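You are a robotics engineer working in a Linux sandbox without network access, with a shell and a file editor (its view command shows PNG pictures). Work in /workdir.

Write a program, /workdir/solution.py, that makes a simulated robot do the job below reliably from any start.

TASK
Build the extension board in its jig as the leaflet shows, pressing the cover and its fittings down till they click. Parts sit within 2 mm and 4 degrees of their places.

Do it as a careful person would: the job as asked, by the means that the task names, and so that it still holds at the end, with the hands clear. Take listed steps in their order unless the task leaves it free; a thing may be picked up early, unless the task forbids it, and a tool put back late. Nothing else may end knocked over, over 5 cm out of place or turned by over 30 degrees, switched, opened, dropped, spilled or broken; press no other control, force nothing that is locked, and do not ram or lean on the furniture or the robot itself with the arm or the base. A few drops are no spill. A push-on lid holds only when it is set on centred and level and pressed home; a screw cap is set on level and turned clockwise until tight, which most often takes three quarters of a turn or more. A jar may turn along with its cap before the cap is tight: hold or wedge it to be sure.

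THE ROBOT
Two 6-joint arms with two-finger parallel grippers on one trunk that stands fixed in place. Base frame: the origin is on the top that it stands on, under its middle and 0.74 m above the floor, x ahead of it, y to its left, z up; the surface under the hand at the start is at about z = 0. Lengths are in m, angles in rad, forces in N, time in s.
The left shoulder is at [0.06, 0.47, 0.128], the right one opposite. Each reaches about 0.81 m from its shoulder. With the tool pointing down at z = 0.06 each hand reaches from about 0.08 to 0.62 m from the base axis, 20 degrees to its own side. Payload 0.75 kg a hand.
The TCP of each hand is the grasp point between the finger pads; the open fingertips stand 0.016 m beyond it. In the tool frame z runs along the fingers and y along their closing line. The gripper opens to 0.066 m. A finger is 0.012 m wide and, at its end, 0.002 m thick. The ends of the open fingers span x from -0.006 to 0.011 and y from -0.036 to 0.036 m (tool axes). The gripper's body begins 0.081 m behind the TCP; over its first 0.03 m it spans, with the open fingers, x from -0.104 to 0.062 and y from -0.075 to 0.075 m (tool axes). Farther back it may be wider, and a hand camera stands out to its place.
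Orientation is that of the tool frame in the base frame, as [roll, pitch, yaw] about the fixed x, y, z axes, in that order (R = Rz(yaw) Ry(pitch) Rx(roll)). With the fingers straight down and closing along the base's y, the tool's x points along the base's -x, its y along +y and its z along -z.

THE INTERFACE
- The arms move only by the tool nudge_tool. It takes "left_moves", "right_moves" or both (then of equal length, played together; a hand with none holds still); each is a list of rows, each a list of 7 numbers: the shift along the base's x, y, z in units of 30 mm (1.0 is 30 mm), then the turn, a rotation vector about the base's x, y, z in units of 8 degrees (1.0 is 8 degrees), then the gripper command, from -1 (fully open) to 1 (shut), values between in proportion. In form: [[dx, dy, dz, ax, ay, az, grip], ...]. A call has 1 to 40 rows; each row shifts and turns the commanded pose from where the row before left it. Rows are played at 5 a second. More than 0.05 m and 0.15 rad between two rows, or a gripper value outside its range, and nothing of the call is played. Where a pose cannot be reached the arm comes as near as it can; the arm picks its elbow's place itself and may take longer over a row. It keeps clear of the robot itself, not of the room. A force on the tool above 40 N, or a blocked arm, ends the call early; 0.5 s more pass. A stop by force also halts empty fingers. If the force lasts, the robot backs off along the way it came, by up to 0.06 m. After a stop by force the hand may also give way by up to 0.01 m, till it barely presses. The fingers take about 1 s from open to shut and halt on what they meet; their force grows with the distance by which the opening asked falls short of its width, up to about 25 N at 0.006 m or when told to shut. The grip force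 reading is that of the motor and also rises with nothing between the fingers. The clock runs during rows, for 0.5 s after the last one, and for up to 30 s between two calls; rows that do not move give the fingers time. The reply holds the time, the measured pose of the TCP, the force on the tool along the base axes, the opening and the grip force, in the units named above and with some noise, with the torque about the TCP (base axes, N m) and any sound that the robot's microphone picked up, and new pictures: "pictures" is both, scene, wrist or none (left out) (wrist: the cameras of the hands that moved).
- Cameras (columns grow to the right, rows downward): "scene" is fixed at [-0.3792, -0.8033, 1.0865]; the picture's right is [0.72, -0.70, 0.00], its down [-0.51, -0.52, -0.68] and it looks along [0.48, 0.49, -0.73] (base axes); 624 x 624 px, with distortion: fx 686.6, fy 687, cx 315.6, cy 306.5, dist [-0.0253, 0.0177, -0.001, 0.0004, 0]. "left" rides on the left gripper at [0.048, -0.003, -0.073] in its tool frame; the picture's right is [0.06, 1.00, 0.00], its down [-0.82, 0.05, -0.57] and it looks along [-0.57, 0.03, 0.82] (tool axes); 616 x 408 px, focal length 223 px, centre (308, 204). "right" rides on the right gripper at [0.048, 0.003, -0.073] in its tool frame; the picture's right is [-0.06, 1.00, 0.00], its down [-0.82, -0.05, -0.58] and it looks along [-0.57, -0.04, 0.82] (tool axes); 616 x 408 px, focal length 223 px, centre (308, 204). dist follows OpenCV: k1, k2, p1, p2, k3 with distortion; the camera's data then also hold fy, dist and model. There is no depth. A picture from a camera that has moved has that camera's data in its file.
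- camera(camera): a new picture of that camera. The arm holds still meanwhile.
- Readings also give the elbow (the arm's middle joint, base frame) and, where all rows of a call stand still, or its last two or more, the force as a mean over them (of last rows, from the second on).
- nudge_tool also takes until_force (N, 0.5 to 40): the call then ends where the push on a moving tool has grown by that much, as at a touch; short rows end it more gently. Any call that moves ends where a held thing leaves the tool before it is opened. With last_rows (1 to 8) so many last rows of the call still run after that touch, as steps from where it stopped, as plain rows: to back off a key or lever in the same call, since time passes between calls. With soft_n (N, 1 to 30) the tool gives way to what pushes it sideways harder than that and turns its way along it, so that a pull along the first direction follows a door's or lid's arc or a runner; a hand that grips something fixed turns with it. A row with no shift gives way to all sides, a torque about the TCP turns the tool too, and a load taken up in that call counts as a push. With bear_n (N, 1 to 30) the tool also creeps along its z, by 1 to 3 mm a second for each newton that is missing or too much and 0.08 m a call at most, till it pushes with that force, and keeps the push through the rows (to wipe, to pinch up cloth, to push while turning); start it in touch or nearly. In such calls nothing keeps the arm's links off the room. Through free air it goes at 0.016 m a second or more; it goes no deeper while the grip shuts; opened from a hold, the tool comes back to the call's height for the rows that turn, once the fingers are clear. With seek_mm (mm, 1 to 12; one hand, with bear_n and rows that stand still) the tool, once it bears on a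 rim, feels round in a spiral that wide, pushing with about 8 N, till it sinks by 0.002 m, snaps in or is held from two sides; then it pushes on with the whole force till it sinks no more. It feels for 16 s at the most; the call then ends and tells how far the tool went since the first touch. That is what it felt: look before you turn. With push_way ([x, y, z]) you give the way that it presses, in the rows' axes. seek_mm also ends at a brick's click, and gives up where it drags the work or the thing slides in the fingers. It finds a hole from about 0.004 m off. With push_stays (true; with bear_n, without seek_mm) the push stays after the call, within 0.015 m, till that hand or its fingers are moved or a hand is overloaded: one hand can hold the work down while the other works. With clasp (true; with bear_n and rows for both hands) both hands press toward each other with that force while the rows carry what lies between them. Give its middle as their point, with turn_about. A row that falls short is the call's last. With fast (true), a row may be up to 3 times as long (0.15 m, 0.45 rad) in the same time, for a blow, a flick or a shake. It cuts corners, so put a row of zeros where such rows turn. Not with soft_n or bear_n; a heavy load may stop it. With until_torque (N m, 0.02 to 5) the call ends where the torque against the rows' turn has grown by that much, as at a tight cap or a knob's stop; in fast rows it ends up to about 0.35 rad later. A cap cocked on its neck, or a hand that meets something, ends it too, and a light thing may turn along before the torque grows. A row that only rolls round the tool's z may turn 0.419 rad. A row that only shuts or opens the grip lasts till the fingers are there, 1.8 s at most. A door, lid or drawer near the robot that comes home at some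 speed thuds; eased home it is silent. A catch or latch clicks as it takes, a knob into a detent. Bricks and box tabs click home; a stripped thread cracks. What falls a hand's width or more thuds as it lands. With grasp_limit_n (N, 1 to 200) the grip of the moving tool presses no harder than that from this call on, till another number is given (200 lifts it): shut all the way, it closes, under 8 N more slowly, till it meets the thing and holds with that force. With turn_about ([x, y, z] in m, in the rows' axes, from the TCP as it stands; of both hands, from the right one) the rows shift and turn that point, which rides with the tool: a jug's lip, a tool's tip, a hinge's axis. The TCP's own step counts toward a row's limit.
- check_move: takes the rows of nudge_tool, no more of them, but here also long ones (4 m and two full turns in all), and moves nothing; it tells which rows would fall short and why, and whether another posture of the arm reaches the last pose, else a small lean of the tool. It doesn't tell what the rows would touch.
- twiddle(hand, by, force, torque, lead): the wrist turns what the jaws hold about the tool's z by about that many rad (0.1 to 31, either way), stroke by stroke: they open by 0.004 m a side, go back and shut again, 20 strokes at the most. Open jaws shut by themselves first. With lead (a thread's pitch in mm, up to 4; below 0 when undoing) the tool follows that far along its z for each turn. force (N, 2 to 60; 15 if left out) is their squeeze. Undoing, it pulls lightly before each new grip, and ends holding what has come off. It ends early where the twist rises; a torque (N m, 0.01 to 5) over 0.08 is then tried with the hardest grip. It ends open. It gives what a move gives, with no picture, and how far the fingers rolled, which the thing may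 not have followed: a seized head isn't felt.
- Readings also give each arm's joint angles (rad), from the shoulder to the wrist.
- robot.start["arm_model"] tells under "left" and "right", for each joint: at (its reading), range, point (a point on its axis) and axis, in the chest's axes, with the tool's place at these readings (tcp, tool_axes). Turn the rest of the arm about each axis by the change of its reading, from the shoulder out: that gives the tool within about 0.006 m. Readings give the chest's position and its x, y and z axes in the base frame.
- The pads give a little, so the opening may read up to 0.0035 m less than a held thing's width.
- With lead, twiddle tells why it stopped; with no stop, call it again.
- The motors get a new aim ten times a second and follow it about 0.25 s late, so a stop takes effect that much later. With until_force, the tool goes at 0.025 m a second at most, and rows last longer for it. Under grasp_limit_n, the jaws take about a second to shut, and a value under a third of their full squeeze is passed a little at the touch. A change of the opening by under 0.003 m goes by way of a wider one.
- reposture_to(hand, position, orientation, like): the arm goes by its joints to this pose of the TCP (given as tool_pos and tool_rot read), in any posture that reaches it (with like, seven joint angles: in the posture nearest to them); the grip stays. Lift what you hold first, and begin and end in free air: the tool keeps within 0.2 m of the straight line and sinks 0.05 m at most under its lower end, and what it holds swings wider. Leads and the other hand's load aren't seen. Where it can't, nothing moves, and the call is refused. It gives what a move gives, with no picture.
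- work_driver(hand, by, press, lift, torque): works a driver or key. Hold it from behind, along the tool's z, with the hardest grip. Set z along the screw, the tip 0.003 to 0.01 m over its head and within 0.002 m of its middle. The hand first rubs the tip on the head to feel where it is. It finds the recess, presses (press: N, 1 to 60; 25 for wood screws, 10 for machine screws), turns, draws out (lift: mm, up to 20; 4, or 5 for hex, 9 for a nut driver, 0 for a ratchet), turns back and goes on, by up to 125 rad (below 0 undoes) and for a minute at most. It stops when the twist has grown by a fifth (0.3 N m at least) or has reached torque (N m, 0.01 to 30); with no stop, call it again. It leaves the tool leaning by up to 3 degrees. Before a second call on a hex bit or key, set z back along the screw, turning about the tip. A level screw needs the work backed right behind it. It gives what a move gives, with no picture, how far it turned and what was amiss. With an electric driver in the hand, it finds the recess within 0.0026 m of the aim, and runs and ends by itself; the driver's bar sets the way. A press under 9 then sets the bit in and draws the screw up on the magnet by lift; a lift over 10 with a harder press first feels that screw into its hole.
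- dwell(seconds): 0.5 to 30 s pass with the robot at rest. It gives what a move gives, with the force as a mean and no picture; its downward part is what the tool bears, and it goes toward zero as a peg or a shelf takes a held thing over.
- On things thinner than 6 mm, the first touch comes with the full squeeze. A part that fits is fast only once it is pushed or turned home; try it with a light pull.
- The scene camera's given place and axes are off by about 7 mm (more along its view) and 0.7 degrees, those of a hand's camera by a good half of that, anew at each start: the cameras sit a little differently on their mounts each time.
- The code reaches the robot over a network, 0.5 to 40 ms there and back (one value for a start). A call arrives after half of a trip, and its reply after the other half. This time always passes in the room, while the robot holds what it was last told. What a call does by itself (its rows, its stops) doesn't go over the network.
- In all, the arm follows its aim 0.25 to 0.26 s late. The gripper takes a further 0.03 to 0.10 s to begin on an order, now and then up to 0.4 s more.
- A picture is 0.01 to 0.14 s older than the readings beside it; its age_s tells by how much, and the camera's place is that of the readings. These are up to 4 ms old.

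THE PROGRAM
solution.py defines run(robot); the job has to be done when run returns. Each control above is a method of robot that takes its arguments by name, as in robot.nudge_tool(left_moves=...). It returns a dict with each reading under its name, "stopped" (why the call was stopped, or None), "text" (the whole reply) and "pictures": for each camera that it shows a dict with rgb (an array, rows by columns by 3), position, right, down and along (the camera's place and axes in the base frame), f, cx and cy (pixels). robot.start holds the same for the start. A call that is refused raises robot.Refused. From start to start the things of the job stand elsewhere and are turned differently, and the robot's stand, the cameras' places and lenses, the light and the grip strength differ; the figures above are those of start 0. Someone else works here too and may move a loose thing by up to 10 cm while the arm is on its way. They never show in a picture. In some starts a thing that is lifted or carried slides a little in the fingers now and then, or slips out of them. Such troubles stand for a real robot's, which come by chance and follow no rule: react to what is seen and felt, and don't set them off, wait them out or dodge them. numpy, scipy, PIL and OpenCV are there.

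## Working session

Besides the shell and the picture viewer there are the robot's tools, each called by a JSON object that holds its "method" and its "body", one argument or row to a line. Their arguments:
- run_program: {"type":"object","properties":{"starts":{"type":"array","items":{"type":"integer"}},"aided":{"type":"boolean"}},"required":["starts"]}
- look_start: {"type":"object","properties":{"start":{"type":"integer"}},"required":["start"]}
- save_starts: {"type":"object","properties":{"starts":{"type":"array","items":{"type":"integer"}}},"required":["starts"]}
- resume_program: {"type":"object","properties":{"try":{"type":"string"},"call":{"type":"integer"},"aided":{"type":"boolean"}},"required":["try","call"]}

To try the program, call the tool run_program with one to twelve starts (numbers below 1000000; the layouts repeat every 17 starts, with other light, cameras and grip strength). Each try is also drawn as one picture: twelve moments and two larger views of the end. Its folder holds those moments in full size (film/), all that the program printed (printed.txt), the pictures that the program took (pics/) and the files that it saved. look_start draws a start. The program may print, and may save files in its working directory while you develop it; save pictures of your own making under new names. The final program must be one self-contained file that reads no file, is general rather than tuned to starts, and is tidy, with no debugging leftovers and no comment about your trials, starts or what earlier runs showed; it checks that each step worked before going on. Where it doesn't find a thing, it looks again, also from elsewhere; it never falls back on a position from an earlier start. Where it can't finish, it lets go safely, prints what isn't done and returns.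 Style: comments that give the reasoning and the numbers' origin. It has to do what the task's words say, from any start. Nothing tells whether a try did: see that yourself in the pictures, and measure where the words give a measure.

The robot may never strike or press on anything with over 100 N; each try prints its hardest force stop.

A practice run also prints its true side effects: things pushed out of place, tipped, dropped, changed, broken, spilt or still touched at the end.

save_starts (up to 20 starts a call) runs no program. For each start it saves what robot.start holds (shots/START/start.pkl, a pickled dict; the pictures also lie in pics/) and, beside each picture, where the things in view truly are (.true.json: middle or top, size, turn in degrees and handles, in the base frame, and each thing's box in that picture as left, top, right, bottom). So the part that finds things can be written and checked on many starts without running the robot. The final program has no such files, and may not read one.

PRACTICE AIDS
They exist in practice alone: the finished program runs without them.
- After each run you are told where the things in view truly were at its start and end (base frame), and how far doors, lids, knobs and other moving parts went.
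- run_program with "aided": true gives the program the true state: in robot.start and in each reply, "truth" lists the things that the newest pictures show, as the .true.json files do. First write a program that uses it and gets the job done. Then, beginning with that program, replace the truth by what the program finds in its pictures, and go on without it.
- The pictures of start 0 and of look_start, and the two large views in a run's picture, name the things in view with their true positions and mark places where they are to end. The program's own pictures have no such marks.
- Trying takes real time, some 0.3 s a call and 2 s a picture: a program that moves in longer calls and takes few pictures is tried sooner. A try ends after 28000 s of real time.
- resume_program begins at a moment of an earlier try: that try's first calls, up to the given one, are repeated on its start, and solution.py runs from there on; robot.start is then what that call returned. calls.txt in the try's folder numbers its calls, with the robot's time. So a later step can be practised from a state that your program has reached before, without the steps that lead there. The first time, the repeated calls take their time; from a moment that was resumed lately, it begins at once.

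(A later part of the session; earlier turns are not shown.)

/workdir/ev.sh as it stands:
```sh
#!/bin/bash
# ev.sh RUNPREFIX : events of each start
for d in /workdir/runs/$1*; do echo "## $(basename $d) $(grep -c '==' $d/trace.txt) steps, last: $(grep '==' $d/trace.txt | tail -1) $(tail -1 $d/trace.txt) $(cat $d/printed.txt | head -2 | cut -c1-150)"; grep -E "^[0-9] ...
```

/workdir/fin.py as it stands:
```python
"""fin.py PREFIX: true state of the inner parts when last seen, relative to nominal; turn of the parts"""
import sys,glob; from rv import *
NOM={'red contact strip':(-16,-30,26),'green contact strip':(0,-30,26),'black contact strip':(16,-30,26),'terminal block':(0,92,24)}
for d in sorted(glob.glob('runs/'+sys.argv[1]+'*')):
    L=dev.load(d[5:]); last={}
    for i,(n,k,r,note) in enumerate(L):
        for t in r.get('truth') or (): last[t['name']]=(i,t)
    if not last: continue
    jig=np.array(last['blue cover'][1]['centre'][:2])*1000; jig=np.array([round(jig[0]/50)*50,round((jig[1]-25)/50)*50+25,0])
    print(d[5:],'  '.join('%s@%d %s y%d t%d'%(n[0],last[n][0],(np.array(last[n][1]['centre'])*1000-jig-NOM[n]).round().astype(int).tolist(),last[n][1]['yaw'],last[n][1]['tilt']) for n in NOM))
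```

{"method": "run_program", "body": {
  "starts": [42,43,44,45,46,47,48,49,50,51,52,53],
  "aided": true
}}

```text
start 42: the program ran to its end; ended at 833 s after 351 calls; force stops 0; side effects: none; picture: runs/029_start42/film.png
truly, at the start (base frame, m): white lower shell middle [0.306, 0.23, 0.011], turned 179.0 degrees; green contact strip middle [0.404, -0.262, 0.017], turned -107.0 degrees; black contact strip middle [0.341, -0.243, 0.017], turned -107.0 degrees; terminal block middle [0.217, 0.093, 0.01], turned 30.0 degrees; blue cover middle [0.431, 0.009, 0.014], turned -77.0 degrees; socket insert middle [0.211, -0.203, 0.01], turned -65.0 degrees; socket insert middle [0.519, -0.273, 0.01], turned 114.0 degrees; socket insert middle [0.557, -0.367, 0.01], turned 20.0 degrees; socket insert middle [0.385, -0.408, 0.01], turned 90.0 degrees; switch module middle [0.262, 0.309, 0.011], turned -108.0 degrees; fuse holder middle [0.346, 0.433, 0.011], turned 167.0 degrees; pilot lens middle [0.539, 0.363, 0.01], turned -148.0 degrees; strip stand middle [0.373, -0.252, 0.006], turned -107.0 degrees; leaflet middle [0.622, 0.022, 0.133], turned -90.0 degrees; small parts stand middle [0.405, 0.395, 0.007], turned -90.0 degrees
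truly, at the end (base frame, m): white lower shell middle [0.301, 0.027, 0.021], turned -90.0 degrees; blue cover middle [0.301, 0.026, 0.036], turned -90.0 degrees; socket insert middle [0.301, -0.027, 0.049], turned -90.0 degrees; socket insert middle [0.301, 0.065, 0.049], turned -90.0 degrees; socket insert middle [0.301, 0.019, 0.049], turned -90.0 degrees; socket insert middle [0.301, -0.073, 0.049], turned -90.0 degrees; switch module middle [0.301, 0.105, 0.051], turned -90.0 degrees; fuse holder middle [0.287, 0.135, 0.052], turned 156.0 degrees; pilot lens middle [0.314, 0.135, 0.051], turned 162.0 degrees; strip stand middle [0.371, -0.252, 0.006], turned -107.0 degrees

start 43: the program ran to its end; ended at 871 s after 354 calls; force stops 0; side effects: none; picture: runs/029_start43/film.png
truly, at the start (base frame, m): white lower shell middle [0.222, 0.357, 0.011], turned 83.0 degrees; red contact strip middle [0.454, -0.388, 0.012], turned -66.0 degrees; green contact strip middle [0.044, -0.313, 0.012], turned -110.0 degrees; black contact strip middle [0.2, -0.279, 0.017], turned -89.0 degrees; terminal block middle [0.112, 0.066, 0.01], turned -21.0 degrees; blue cover middle [0.325, 0.022, 0.014], turned 93.0 degrees; socket insert middle [0.104, -0.024, 0.01], turned 165.0 degrees; socket insert middle [0.42, -0.245, 0.01], turned 159.0 degrees; socket insert middle [0.364, -0.378, 0.01], turned 78.0 degrees; socket insert middle [0.207, -0.445, 0.01], turned 154.0 degrees; switch module middle [0.352, 0.284, 0.011], turned 169.0 degrees; fuse holder middle [0.313, 0.184, 0.011], turned -114.0 degrees; pilot lens middle [0.425, 0.266, 0.01], turned -70.0 degrees; leaflet middle [0.499, 0.025, 0.133], turned -90.0 degrees; strip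 stand middle [0.233, -0.278, 0.006], turned -89.0 degrees; small parts stand middle [0.305, 0.395, 0.007], turned -90.0 degrees
truly, at the end (base frame, m): white lower shell middle [0.2, 0.027, 0.021], turned -90.0 degrees; blue cover middle [0.2, 0.026, 0.036], turned -90.0 degrees; socket insert middle [0.2, -0.027, 0.049], turned -90.0 degrees; socket insert middle [0.2, 0.019, 0.049], turned -90.0 degrees; socket insert middle [0.2, -0.073, 0.049], turned -90.0 degrees; socket insert middle [0.201, 0.065, 0.049], turned -90.0 degrees; switch module middle [0.201, 0.105, 0.051], turned -90.0 degrees; fuse holder middle [0.187, 0.135, 0.052], turned 78.0 degrees; pilot lens middle [0.214, 0.134, 0.051], turned 90.0 degrees; strip stand middle [0.232, -0.278, 0.006], turned -89.0 degrees

start 44: the program ran to its end; ended at 968 s after 408 calls; force stops 0; side effects: none; picture: runs/029_start44/film.png
truly, at the start (base frame, m): white lower shell middle [0.29, 0.367, 0.011], turned -66.0 degrees; red contact strip middle [0.336, -0.256, 0.017], turned -86.0 degrees; green contact strip middle [0.62, -0.306, 0.012], turned 35.0 degrees; black contact strip middle [0.303, -0.258, 0.017], turned -86.0 degrees; terminal block middle [0.426, 0.292, 0.01], turned 8.0 degrees; blue cover middle [0.398, 0.006, 0.014], turned -93.0 degrees; socket insert middle [0.112, -0.317, 0.01], turned 99.0 degrees; socket insert middle [0.111, -0.073, 0.01], turned 115.0 degrees; socket insert middle [0.445, -0.359, 0.01], turned -94.0 degrees; socket insert middle [0.359, -0.436, 0.01], turned 163.0 degrees; switch module middle [0.389, 0.172, 0.011], turned -150.0 degrees; pilot lens middle [0.561, 0.452, 0.01], turned -117.0 degrees; strip stand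 middle [0.336, -0.256, 0.006], turned -86.0 degrees; leaflet middle [0.61, 0.077, 0.133], turned -88.0 degrees; small parts stand middle [0.405, 0.395, 0.007], turned -90.0 degrees
truly, at the end (base frame, m): white lower shell middle [0.3, 0.027, 0.021], turned -90.0 degrees; blue cover middle [0.3, 0.026, 0.036], turned -90.0 degrees; socket insert middle [0.3, 0.019, 0.049], turned -90.0 degrees; socket insert middle [0.3, -0.027, 0.049], turned -90.0 degrees; socket insert middle [0.3, -0.073, 0.049], turned -90.0 degrees; socket insert middle [0.3, 0.065, 0.049], turned -90.0 degrees; switch module middle [0.301, 0.105, 0.05], turned -90.0 degrees; fuse holder middle [0.287, 0.135, 0.052], turned 156.0 degrees; pilot lens middle [0.314, 0.135, 0.051], turned 70.0 degrees; small parts stand middle [0.405, 0.395, 0.007], turned -90.0 degrees; strip stand middle [0.335, -0.256, 0.006], turned -86.0 degrees

start 45: the program ran to its end; ended at 857 s after 348 calls; force stops 0; side effects: none; picture: runs/029_start45/film.png
truly, at the start (base frame, m): white lower shell middle [0.191, 0.308, 0.011], turned 78.0 degrees; red contact strip middle [0.118, -0.22, 0.012], turned -116.0 degrees; green contact strip middle [0.473, -0.145, 0.012], turned -86.0 degrees; black contact strip middle [0.43, -0.346, 0.012], turned 110.0 degrees; terminal block middle [0.383, 0.266, 0.01], turned 173.0 degrees; blue cover middle [0.405, 0.053, 0.014], turned -92.0 degrees; socket insert middle [0.208, -0.005, 0.01], turned -99.0 degrees; socket insert middle [0.207, -0.2, 0.01], turned 84.0 degrees; socket insert middle [0.327, -0.511, 0.01], turned 96.0 degrees; socket insert middle [0.524, -0.363, 0.01], turned -90.0 degrees; switch module middle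 [0.137, 0.038, 0.011], turned 108.0 degrees; fuse holder middle [0.397, 0.468, 0.011], turned 28.0 degrees; pilot lens middle [0.48, 0.124, 0.01], turned 8.0 degrees; strip stand middle [0.33, -0.325, 0.006], turned -90.0 degrees; leaflet middle [0.614, -0.067, 0.133], turned -88.0 degrees; small parts stand middle [0.405, 0.345, 0.007], turned -90.0 degrees
truly, at the end (base frame, m): white lower shell middle [0.3, -0.023, 0.021], turned -90.0 degrees; blue cover middle [0.3, -0.025, 0.036], turned -90.0 degrees; socket insert middle [0.3, 0.014, 0.049], turned -90.0 degrees; socket insert middle [0.3, -0.032, 0.049], turned -90.0 degrees; socket insert middle [0.3, -0.124, 0.049], turned -90.0 degrees; socket insert middle [0.3, -0.078, 0.049], turned -90.0 degrees; switch module middle [0.3, 0.054, 0.051], turned -90.0 degrees; fuse holder middle [0.286, 0.084, 0.052], turned 180.0 degrees; pilot lens middle [0.313, 0.084, 0.051], turned -113.0 degrees; strip stand middle [0.33, -0.325, 0.006], turned -90.0 degrees; small parts stand middle [0.405, 0.345, 0.007], turned -90.0 degrees

start 46: the program ran to its end; ended at 830 s after 355 calls; force stops 0; side effects: none; picture: runs/029_start46/film.png
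truly, at the start (base frame, m): white lower shell middle [0.185, 0.228, 0.011], turned 122.0 degrees; red contact strip middle [0.609, -0.439, 0.012], turned -72.0 degrees; green contact strip middle [0.363, -0.375, 0.017], turned -90.0 degrees; black contact strip middle [0.132, -0.231, 0.012], turned 21.0 degrees; terminal block middle [0.374, 0.387, 0.01], turned -129.0 degrees; blue cover middle [0.396, -0.059, 0.014], turned -85.0 degrees; socket insert middle [0.426, -0.277, 0.01], turned -109.0 degrees; socket insert middle [0.487, -0.374, 0.01], turned -105.0 degrees; socket insert middle [0.5, -0.502, 0.01], turned -115.0 degrees; socket insert middle [0.31, -0.535, 0.01], turned 19.0 degrees; switch module middle [0.472, 0.144, 0.011], turned -135.0 degrees; fuse holder middle [0.417, 0.101, 0.011], turned -105.0 degrees; pilot lens middle [0.374, 0.155, 0.01], turned 171.0 degrees; strip stand middle [0.33, -0.375, 0.006], turned -90.0 degrees; leaflet middle [0.614, -0.08, 0.133], turned -88.0 degrees; small parts stand middle [0.405, 0.295, 0.007], turned -90.0 degrees
truly, at the end (base frame, m): white lower shell middle [0.3, -0.074, 0.021], turned -90.0 degrees; blue cover middle [0.3, -0.075, 0.036], turned -90.0 degrees; socket insert middle [0.301, -0.174, 0.049], turned -90.0 degrees; socket insert middle [0.301, -0.128, 0.049], turned -90.0 degrees; socket insert middle [0.3, -0.082, 0.049], turned -90.0 degrees; socket insert middle [0.3, -0.036, 0.049], turned -90.0 degrees; switch module middle [0.301, 0.004, 0.05], turned -90.0 degrees; fuse holder middle [0.287, 0.034, 0.052], turned -148.0 degrees; pilot lens middle [0.314, 0.034, 0.051], turned 46.0 degrees; strip stand middle [0.33, -0.375, 0.006], turned -90.0 degrees; small parts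 stand middle [0.405, 0.295, 0.007], turned -90.0 degrees; white tray middle [0.235, 0.82, 0.013], turned -90.0 degrees

start 47: the program ran to its end; ended at 931 s after 387 calls; force stops 0; side effects: none; picture: runs/029_start47/film.png
truly, at the start (base frame, m): white lower shell middle [0.306, 0.361, 0.011], turned -85.0 degrees; red contact strip middle [0.347, -0.258, 0.017], turned -91.0 degrees; green contact strip middle [0.38, -0.259, 0.017], turned -91.0 degrees; black contact strip middle [0.511, -0.314, 0.012], turned -83.0 degrees; terminal block middle [0.114, 0.283, 0.01], turned 24.0 degrees; blue cover middle [0.413, 0.042, 0.014], turned 99.0 degrees; socket insert middle [0.106, -0.294, 0.01], turned 104.0 degrees; socket insert middle [0.144, -0.121, 0.01], turned 175.0 degrees; socket insert middle [0.36, -0.458, 0.01], turned -172.0 degrees; socket insert middle [0.186, -0.206, 0.01], turned 150.0 degrees; switch module middle [0.161, 0.323, 0.011], turned 155.0 degrees; fuse holder middle [0.38, 0.47, 0.011], turned -70.0 degrees; pilot lens middle [0.593, 0.331, 0.01], turned 34.0 degrees; strip stand middle [0.347, -0.258, 0.006], turned -91.0 degrees; leaflet middle [0.58, 0.025, 0.133], turned -91.0 degrees; small parts stand middle [0.405, 0.395, 0.007], turned -90.0 degrees
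truly, at the end (base frame, m): white lower shell middle [0.3, 0.027, 0.021], turned -90.0 degrees; blue cover middle [0.3, 0.025, 0.036], turned -90.0 degrees; socket insert middle [0.3, 0.018, 0.049], turned -90.0 degrees; socket insert middle [0.3, -0.074, 0.049], turned -90.0 degrees; socket insert middle [0.3, 0.064, 0.049], turned -90.0 degrees; socket insert middle [0.3, -0.028, 0.049], turned -90.0 degrees; switch module middle [0.301, 0.104, 0.05], turned -90.0 degrees; fuse holder middle [0.287, 0.134, 0.052], turned -108.0 degrees; pilot lens middle [0.314, 0.134, 0.051], turned -32.0 degrees; small parts stand middle [0.405, 0.395, 0.007], turned -90.0 degrees; strip stand middle [0.345, -0.259, 0.006], turned -91.0 degrees

start 48: the program ran to its end; ended at 902 s after 365 calls; force stops 0; side effects: none; picture: runs/029_start48/film.png
truly, at the start (base frame, m): white lower shell middle [0.231, 0.391, 0.011], turned -77.0 degrees; red contact strip middle [0.423, -0.228, 0.012], turned -91.0 degrees; green contact strip middle [0.519, -0.47, 0.012], turned -102.0 degrees; black contact strip middle [0.166, -0.315, 0.012], turned 73.0 degrees; terminal block middle [0.434, 0.305, 0.01], turned 178.0 degrees; blue cover middle [0.404, 0.024, 0.014], turned -87.0 degrees; socket insert middle [0.226, 0.023, 0.01], turned -173.0 degrees; socket insert middle [0.135, -0.075, 0.01], turned 120.0 degrees; socket insert middle [0.355, -0.484, 0.01], turned -17.0 degrees; socket insert middle [0.607, -0.269, 0.01], turned -31.0 degrees; switch module middle [0.181, 0.131, 0.011], turned -66.0 degrees; fuse holder middle [0.353, 0.482, 0.011], turned -171.0 degrees; pilot lens middle [0.161, 0.216, 0.01], turned -111.0 degrees; strip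 stand middle [0.33, -0.275, 0.006], turned -90.0 degrees; leaflet middle [0.586, 0.117, 0.133], turned -88.0 degrees; small parts stand middle [0.405, 0.395, 0.007], turned -90.0 degrees
truly, at the end (base frame, m): white lower shell middle [0.3, 0.027, 0.021], turned -90.0 degrees; blue cover middle [0.3, 0.025, 0.036], turned -90.0 degrees; socket insert middle [0.3, -0.028, 0.049], turned -90.0 degrees; socket insert middle [0.3, -0.074, 0.049], turned -90.0 degrees; socket insert middle [0.3, 0.018, 0.049], turned -90.0 degrees; socket insert middle [0.3, 0.064, 0.049], turned -90.0 degrees; switch module middle [0.301, 0.104, 0.051], turned -91.0 degrees; fuse holder middle [0.287, 0.134, 0.052], turned 153.0 degrees; pilot lens middle [0.314, 0.134, 0.051], turned 21.0 degrees; small parts stand middle [0.405, 0.395, 0.007], turned -90.0 degrees; strip stand middle [0.33, -0.275, 0.006], turned -90.0 degrees

start 49: the program ran to its end; ended at 883 s after 341 calls; force stops 0; side effects: none; picture: runs/029_start49/film.png
truly, at the start (base frame, m): white lower shell middle [0.154, 0.092, 0.011], turned 79.0 degrees; red contact strip middle [0.28, -0.325, 0.017], turned -90.0 degrees; green contact strip middle [0.137, -0.314, 0.012], turned -136.0 degrees; black contact strip middle [0.412, -0.52, 0.012], turned -156.0 degrees; terminal block middle [0.409, 0.161, 0.01], turned 70.0 degrees; blue cover middle [0.378, -0.008, 0.014], turned -80.0 degrees; socket insert middle [0.379, -0.259, 0.01], turned -89.0 degrees; socket insert middle [0.455, -0.338, 0.01], turned -148.0 degrees; socket insert middle [0.282, -0.474, 0.01], turned 109.0 degrees; socket insert middle [0.547, -0.379, 0.01], turned -2.0 degrees; switch module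 middle [0.323, 0.488, 0.011], turned -160.0 degrees; fuse holder middle [0.349, 0.153, 0.011], turned -163.0 degrees; pilot lens middle [0.075, 0.316, 0.01], turned -32.0 degrees; small parts stand middle [0.355, 0.345, 0.007], turned -90.0 degrees; strip stand middle [0.28, -0.325, 0.006], turned -90.0 degrees; leaflet middle [0.557, -0.03, 0.133], turned -87.0 degrees
truly, at the end (base frame, m): white lower shell middle [0.25, -0.023, 0.021], turned -90.0 degrees; blue cover middle [0.25, -0.025, 0.036], turned -90.0 degrees; socket insert middle [0.251, -0.124, 0.049], turned -90.0 degrees; socket insert middle [0.251, -0.078, 0.049], turned -90.0 degrees; socket insert middle [0.25, -0.032, 0.049], turned -90.0 degrees; socket insert middle [0.25, 0.014, 0.049], turned -90.0 degrees; switch module middle [0.25, 0.054, 0.05], turned -89.0 degrees; fuse holder middle [0.236, 0.084, 0.052], turned 158.0 degrees; pilot lens middle [0.263, 0.085, 0.051], turned 105.0 degrees; small parts stand middle [0.355, 0.345, 0.007], turned -90.0 degrees; strip stand middle [0.278, -0.325, 0.006], turned -90.0 degrees

start 50: the program ran to its end; ended at 1289 s after 555 calls; force stops 0; side effects: none; picture: runs/029_start50/film.png
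truly, at the start (base frame, m): white lower shell middle [0.338, 0.358, 0.011], turned -91.0 degrees; red contact strip middle [0.339, -0.282, 0.017], turned -72.0 degrees; green contact strip middle [0.37, -0.271, 0.017], turned -72.0 degrees; black contact strip middle [0.308, -0.292, 0.017], turned -72.0 degrees; terminal block middle [0.592, 0.355, 0.01], turned 106.0 degrees; blue cover middle [0.446, 0.001, 0.014], turned -92.0 degrees; socket insert middle [0.145, -0.107, 0.01], turned -130.0 degrees; socket insert middle [0.553, -0.195, 0.01], turned -11.0 degrees; socket insert middle [0.606, -0.401, 0.01], turned 34.0 degrees; socket insert middle [0.284, -0.452, 0.01], turned 39.0 degrees; switch module middle [0.456, 0.347, 0.011], turned 27.0 degrees; fuse holder middle [0.384, 0.192, 0.011], turned 7.0 degrees; pilot lens middle [0.148, 0.242, 0.01], turned 136.0 degrees; strip stand middle [0.339, -0.282, 0.006], turned -72.0 degrees; leaflet middle [0.605, 0.097, 0.133], turned -89.0 degrees; small parts stand middle [0.405, 0.395, 0.007], turned -90.0 degrees
truly, at the end (base frame, m): white lower shell middle [0.3, 0.027, 0.021], turned -90.0 degrees; blue cover middle [0.3, 0.025, 0.036], turned -90.0 degrees; socket insert middle [0.3, -0.074, 0.049], turned -90.0 degrees; socket insert middle [0.3, 0.064, 0.049], turned -90.0 degrees; socket insert middle [0.3, 0.018, 0.049], turned -90.0 degrees; socket insert middle [0.3, -0.028, 0.049], turned -90.0 degrees; switch module middle [0.301, 0.104, 0.05], turned -90.0 degrees; fuse holder middle [0.287, 0.135, 0.052], turned -49.0 degrees; pilot lens middle [0.314, 0.134, 0.051], turned -88.0 degrees; small parts stand middle [0.405, 0.395, 0.007], turned -90.0 degrees; strip stand middle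 [0.335, -0.283, 0.006], turned -72.0 degrees

start 51: the program ran to its end; ended at 898 s after 377 calls; force stops 0; side effects: none; picture: runs/029_start51/film.png
truly, at the start (base frame, m): white lower shell middle [0.281, 0.282, 0.011], turned -90.0 degrees; red contact strip middle [0.29, -0.361, 0.017], turned -87.0 degrees; green contact strip middle [0.322, -0.359, 0.017], turned -87.0 degrees; black contact strip middle [0.214, -0.405, 0.012], turned -87.0 degrees; terminal block middle [0.113, 0.043, 0.01], turned 57.0 degrees; blue cover middle [0.371, -0.031, 0.014], turned 99.0 degrees; socket insert middle [0.413, -0.527, 0.01], turned 1.0 degrees; socket insert middle [0.033, -0.188, 0.01], turned 9.0 degrees; socket insert middle [0.436, -0.344, 0.01], turned -104.0 degrees; socket insert middle [0.568, -0.358, 0.01], turned -127.0 degrees; fuse holder middle [0.408, 0.237, 0.011], turned 43.0 degrees; pilot lens middle [0.401, 0.491, 0.01], turned -99.0 degrees; strip stand middle [0.29, -0.361, 0.006], turned -87.0 degrees; leaflet middle [0.565, -0.043, 0.133], turned -90.0 degrees; small parts stand middle [0.355, 0.345, 0.007], turned -90.0 degrees
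truly, at the end (base frame, m): white lower shell middle [0.25, -0.023, 0.021], turned -90.0 degrees; blue cover middle [0.25, -0.025, 0.036], turned -90.0 degrees; socket insert middle [0.25, -0.032, 0.049], turned -90.0 degrees; socket insert middle [0.25, -0.078, 0.049], turned -90.0 degrees; socket insert middle [0.25, -0.124, 0.049], turned -90.0 degrees; socket insert middle [0.25, 0.014, 0.049], turned -90.0 degrees; switch module middle [0.251, 0.054, 0.05], turned -90.0 degrees; fuse holder middle [0.237, 0.085, 0.052], turned 106.0 degrees; pilot lens middle [0.264, 0.084, 0.051], turned -56.0 degrees; strip stand middle [0.286, -0.362, 0.006], turned -87.0 degrees; small parts stand middle [0.355, 0.345, 0.007], turned -90.0 degrees; white tray middle [0.185, 0.87, 0.013], turned -90.0 degrees

start 52: the program ran to its end; ended at 827 s after 338 calls; force stops 0; side effects: none; picture: runs/029_start52/film.png
truly, at the start (base frame, m): white lower shell middle [0.228, 0.229, 0.011], turned -116.0 degrees; red contact strip middle [0.316, -0.316, 0.017], turned -89.0 degrees; green contact strip middle [0.393, -0.354, 0.012], turned 93.0 degrees; black contact strip middle [0.497, -0.498, 0.012], turned 150.0 degrees; terminal block middle [0.292, 0.477, 0.01], turned 24.0 degrees; blue cover middle [0.392, -0.065, 0.014], turned -92.0 degrees; socket insert middle [0.131, -0.222, 0.01], turned -117.0 degrees; socket insert middle [0.451, -0.305, 0.01], turned -19.0 degrees; socket insert middle [0.565, -0.265, 0.01], turned 15.0 degrees; socket insert middle [0.517, -0.398, 0.01], turned -16.0 degrees; switch module middle [0.484, 0.473, 0.011], turned -37.0 degrees; fuse holder middle [0.361, 0.17, 0.011], turned 16.0 degrees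; pilot lens middle [0.484, 0.428, 0.01], turned -2.0 degrees; strip stand middle [0.316, -0.316, 0.006], turned -89.0 degrees; leaflet middle [0.569, 0.009, 0.133], turned -92.0 degrees; small parts stand middle [0.405, 0.345, 0.007], turned -90.0 degrees
truly, at the end (base frame, m): white lower shell middle [0.3, -0.024, 0.021], turned -90.0 degrees; blue cover middle [0.3, -0.025, 0.036], turned -90.0 degrees; socket insert middle [0.3, -0.124, 0.049], turned -90.0 degrees; socket insert middle [0.3, -0.078, 0.049], turned -90.0 degrees; socket insert middle [0.299, 0.014, 0.049], turned -90.0 degrees; socket insert middle [0.3, -0.032, 0.049], turned -90.0 degrees; switch module middle [0.3, 0.054, 0.051], turned -90.0 degrees; fuse holder middle [0.286, 0.084, 0.052], turned -41.0 degrees; pilot lens middle [0.313, 0.084, 0.051], turned -176.0 degrees; strip stand middle [0.315, -0.316, 0.006], turned -89.0 degrees; small parts stand middle [0.405, 0.345, 0.007], turned -90.0 degrees

start 53: the program ran to its end; ended at 951 s after 386 calls; force stops 0; side effects: none; picture: runs/029_start53/film.png
truly, at the start (base frame, m): white lower shell middle [0.222, 0.299, 0.011], turned -101.0 degrees; red contact strip middle [0.371, -0.49, 0.012], turned -21.0 degrees; green contact strip middle [0.363, -0.275, 0.017], turned -90.0 degrees; black contact strip middle [0.085, -0.266, 0.012], turned 75.0 degrees; terminal block middle [0.201, 0.082, 0.01], turned 115.0 degrees; blue cover middle [0.435, -0.025, 0.014], turned -96.0 degrees; socket insert middle [0.094, -0.072, 0.01], turned 169.0 degrees; socket insert middle [0.425, -0.224, 0.01], turned 89.0 degrees; socket insert middle [0.61, -0.306, 0.01], turned 98.0 degrees; socket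 insert middle [0.555, -0.24, 0.01], turned -107.0 degrees; switch module middle [0.512, 0.389, 0.011], turned 26.0 degrees; fuse holder middle [0.365, 0.176, 0.011], turned 136.0 degrees; pilot lens middle [0.343, 0.264, 0.01], turned 51.0 degrees; strip stand middle [0.33, -0.275, 0.006], turned -90.0 degrees; leaflet middle [0.617, 0.042, 0.133], turned -89.0 degrees; small parts stand middle [0.405, 0.395, 0.007], turned -90.0 degrees
truly, at the end (base frame, m): white lower shell middle [0.3, 0.027, 0.021], turned -90.0 degrees; blue cover middle [0.3, 0.025, 0.036], turned -90.0 degrees; socket insert middle [0.3, 0.018, 0.049], turned -90.0 degrees; socket insert middle [0.3, -0.074, 0.049], turned -90.0 degrees; socket insert middle [0.3, 0.064, 0.049], turned -90.0 degrees; socket insert middle [0.3, -0.028, 0.049], turned -90.0 degrees; switch module middle [0.301, 0.104, 0.05], turned -90.0 degrees; fuse holder middle [0.287, 0.135, 0.052], turned 103.0 degrees; pilot lens middle [0.314, 0.134, 0.051], turned 145.0 degrees; small parts stand middle [0.405, 0.395, 0.007], turned -90.0 degrees; strip stand middle [0.329, -0.275, 0.006], turned -90.0 degrees
```

```bash
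cd /workdir; ls; bash ev.sh 029 2>&1 | head -120; python fin.py 029 | head -40
```

```text
__pycache__
b1.py
b2.py
b3.py
b4.py
build.py
bundle.py
c1.py
closeset.pkl
cm2.pkl
cm3.pkl
crop.py
cs.py
d1.py
d2.py
d3.py
d4.py
d5.py
data.py
dev.py
e1.py
e28.py
e29.py
e30.py
e31.py
e32.py
e33.py
ed.py
ev.sh
f1.py
f2.py
fin.py
g1.py
g2.py
g3.py
g4.py
j1.py
j2.py
j3.py
k1.py
k2.py
k3.py
k4.py
kin0.py
l1.py
lay.py
lg.py
m1.py
m2.py
m3.py
mkset.py
mont.py
o0
o1
old
p1.py
pics
pm.py
q1.py
q2.py
q3.py
q4.py
r_gl.py
r_small.py
r_strip.py
refine.py
rp.py
rs.py
runs
rv.py
rw.py
s1.py
sg.py
sg2.py
shots
side.py
sideset.pkl
sl.py
solution.py
src
st1.py
start0
sw.pkl
t1.py
t2.py
t3.py
tb.py
tb2.py
tb3.py
tl.py
v
vis.py
w1.py
w2.py
x1.py
x10.py
x11.py
x12.py
x13.py
x2.py
x3.py
x4.py
x5.py
x5r.py
x6.py
x6r.py
x7.py
x8.py
x9.py
y1.py
y2.py
y3.py
z1.py
z10.py
z11.py
z12.py
z13.py
z14.py
z15.py
z16.py
z17.py
z18.py
z2.py
z3.py
z4.py
z5.py
z6.py
z7.py
z8.py
z9.py
## 029_start42 15 steps, last: 350 == end 828.60 351 end 52.73 
223 EV seek None (-0.00 -0.00 0.00)
225 EV adrift [7.2 2.4 1.6 5.0 -17.4 -8.9]
## 029_start43 15 steps, last: 353 == end 863.90 354 end 67.28 
104 EV slid
171 EV slid
307 EV slid
## 029_start44 17 steps, last: 407 == end 963.20 408 end 61.02 
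16 lost to overlap pilot lens [566.1 451.5 0.0]
79 EV setback green strip insert something is in the way of the right hand
80 EV adrift [-0.4 -12.9 45.3 -0.0 -36.9 0.3]
135 lost terminal block -0.60 1.00 [425.9 291.5 0.0]
135 EV setback terminal block close the terminal block is not where it was
## 029_start45 15 steps, last: 347 == end 849.60 348 end 58.67 
41 EV seek None (0.00 -0.00 -0.00)
43 EV adrift [-19.7 -10.3 17.2 0.0 24.3 11.5]
139 EV slid
196 EV slid
## 029_start46 16 steps, last: 354 == end 822.20 355 end 55.12 
117 EV seek None (-0.00 0.00 0.00)
119 EV adrift [4.4 -6.0 0.6 0.3 -10.8 0.5]
186 lost socket -0.59 1.00 [490.2 -503.3 0.0]
186 EV setback socket close the socket is not where it was
## 029_start47 15 steps, last: 386 == end 926.60 387 end 56.90 
81 EV seek None (0.00 -0.00 -0.00)
81 EV blocked green strip
82 EV adrift [-9.4 -4.2 20.6 1.4 0.8 -6.8]
83 EV slid
92 EV seek None (-0.00 -0.00 -0.01)
94 EV adrift [-13.2 -10.2 17.7 3.3 9.5 -10.6]
248 EV slid
262 EV seek hand): it sank and bears again, or i (-0.00 0.00 -0.00)
264 EV adrift [-1.1 15.9 11.6 6.9 5.4 -2.3]
## 029_start48 15 steps, last: 364 == end 897.10 365 end 62.18 
10 lost socket -0.08 1.00 [265.9 280.2 0.0]
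26 lost to overlap pilot lens [160.2 218.8 0.0]
101 EV slid
103 EV slid
244 EV seek None (-0.00 -0.00 0.00)
246 EV adrift [8.9 -3.9 -3.4 4.2 -12.1 6.7]
263 EV slid
## 029_start49 16 steps, last: 340 == end 875.80 341 end 76.39 
9 lost red strip 0.10 1.00 [280.8 -321.4 5.0]
84 EV seek None (0.00 -0.00 -0.00)
86 EV adrift [24.9 12.7 -8.2 7.5 -8.7 7.4]
233 lost socket -0.59 1.00 [381.8 -257.9 0.0]
233 EV setback socket close the socket is not where it was
## 029_start50 19 steps, last: 554 == end 1281.00 555 end 120.09 
57 EV slid
58 EV adrift [-0.2 44.8 -95.2 -2.4 50.8 -3.3]
75 lost black strip -0.02 0.38 [309.9 -288.3 12.0]
204 EV seek None (-0.00 0.00 -0.00)
206 EV adrift [-15.7 -3.5 28.6 -9.8 -4.1 -3.0]
208 EV setback socket verify the socket does not lie in its place
248 EV setback socket press the socket does not click
290 EV setback socket press the socket does not click
331 EV setback socket press the socket does not click
386 EV seek hand): it sank and bears again, or i (-0.00 0.00 -0.01)
388 EV adrift [-0.2 23.0 -2.8 -0.5 7.9 0.9]
## 029_start51 15 steps, last: 376 == end 890.80 377 end 60.80 
9 lost to overlap pilot lens [406.5 483.8 0.0]
12 lost socket -0.12 1.00 [283.1 167.3 0.0]
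40 EV seek and): it sank and bears again, or is (-0.00 -0.00 -0.01)
42 EV adrift [0.7 8.9 23.5 -6.8 -7.1 0.1]
184 EV seek hand): it sank and bears again, or i (0.00 -0.00 -0.01)
186 EV adrift [-0.4 13.6 14.8 3.4 1.0 -0.2]
## 029_start52 16 steps, last: 337 == end 819.20 338 end 56.04 
98 lost terminal block -0.59 1.00 [292.5 476.6 0.0]
98 EV setback terminal block hover the terminal block is not where it was
116 EV seek None (-0.00 0.00 0.00)
118 EV adrift [7.5 -9.1 2.2 0.4 -17.3 -3.9]
## 029_start53 16 steps, last: 385 == end 946.70 386 end 57.31 
17 lost socket -0.07 1.00 [254.2 407.9 0.0]
37 EV seek and): it sank and bears again, or is (-0.00 -0.00 -0.00)
39 EV adrift [-0.8 12.8 22.6 2.4 -1.5 -1.6]
121 EV seek and): it sank and bears again, or is (-0.00 0.00 -0.01)
123 EV adrift [-0.7 8.9 15.6 -2.7 -3.5 0.6]
255 EV seek None (0.00 0.00 0.00)
257 EV adrift [-13.4 -6.8 11.8 -1.8 19.6 0.3]
357 lost fuse holder 0.45 1.00 [364.5 171.4 0.0]
357 EV setback fuse holder close the fuse holder is not where it was
029_start42 r@266 [0, -1, 0] y-90 t0  g@351 [0, 0, 0] y-90 t0  b@351 [0, 0, 0] y-90 t0  t@351 [0, 1, 0] y-89 t0
029_start43 r@354 [0, 0, 0] y-90 t0  g@354 [0, 0, 0] y-90 t0  b@354 [0, 0, 0] y-90 t0  t@354 [1, 1, 0] y-90 t0
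029_start44 r@408 [0, 0, 0] y-90 t0  g@408 [0, 1, 0] y90 t0  b@408 [0, 1, 0] y-90 t0  t@408 [0, 1, 0] y90 t0
029_start45 r@348 [0, 0, 0] y-90 t0  g@348 [0, 0, 0] y90 t0  b@348 [0, 0, 0] y-90 t0  t@284 [0, 0, 0] y90 t0
029_start46 r@355 [0, 0, 0] y-90 t0  g@355 [1, 0, 0] y-90 t0  b@355 [0, 0, 0] y-90 t0  t@355 [0, 0, 0] y90 t0
029_start47 r@387 [0, 0, 0] y-90 t0  g@387 [0, 0, 0] y-90 t0  b@387 [0, 1, 0] y-90 t0  t@387 [1, 1, 0] y-90 t0
029_start48 r@365 [0, 0, 0] y-90 t0  g@286 [-1, 0, 0] y90 t0  b@365 [0, 0, 0] y-90 t0  t@365 [0, 0, 0] y90 t0
029_start49 r@341 [0, 0, 0] y-90 t0  g@341 [1, 0, 0] y-90 t0  b@341 [1, 1, 0] y-90 t0  t@341 [1, 1, 0] y90 t0
029_start50 r@555 [0, 0, 0] y-90 t0  g@555 [0, 0, 0] y-90 t0  b@555 [0, 1, 0] y-90 t0  t@555 [0, 0, 0] y-90 t0
029_start51 r@377 [0, 1, 0] y-90 t0  g@377 [0, 0, 0] y-90 t0  b@377 [0, 0, 0] y-90 t0  t@377 [1, 1, 0] y-90 t0
029_start52 r@338 [0, 0, 0] y-90 t0  g@338 [0, 0, 0] y90 t0  b@338 [-1, 0, 0] y-90 t0  t@338 [0, 0, 0] y90 t0
029_start53 r@386 [0, 0, 0] y-90 t0  g@386 [0, 0, 0] y-90 t0  b@386 [0, 0, 0] y-90 t0  t@386 [1, 0, 0] y-90 t0
```

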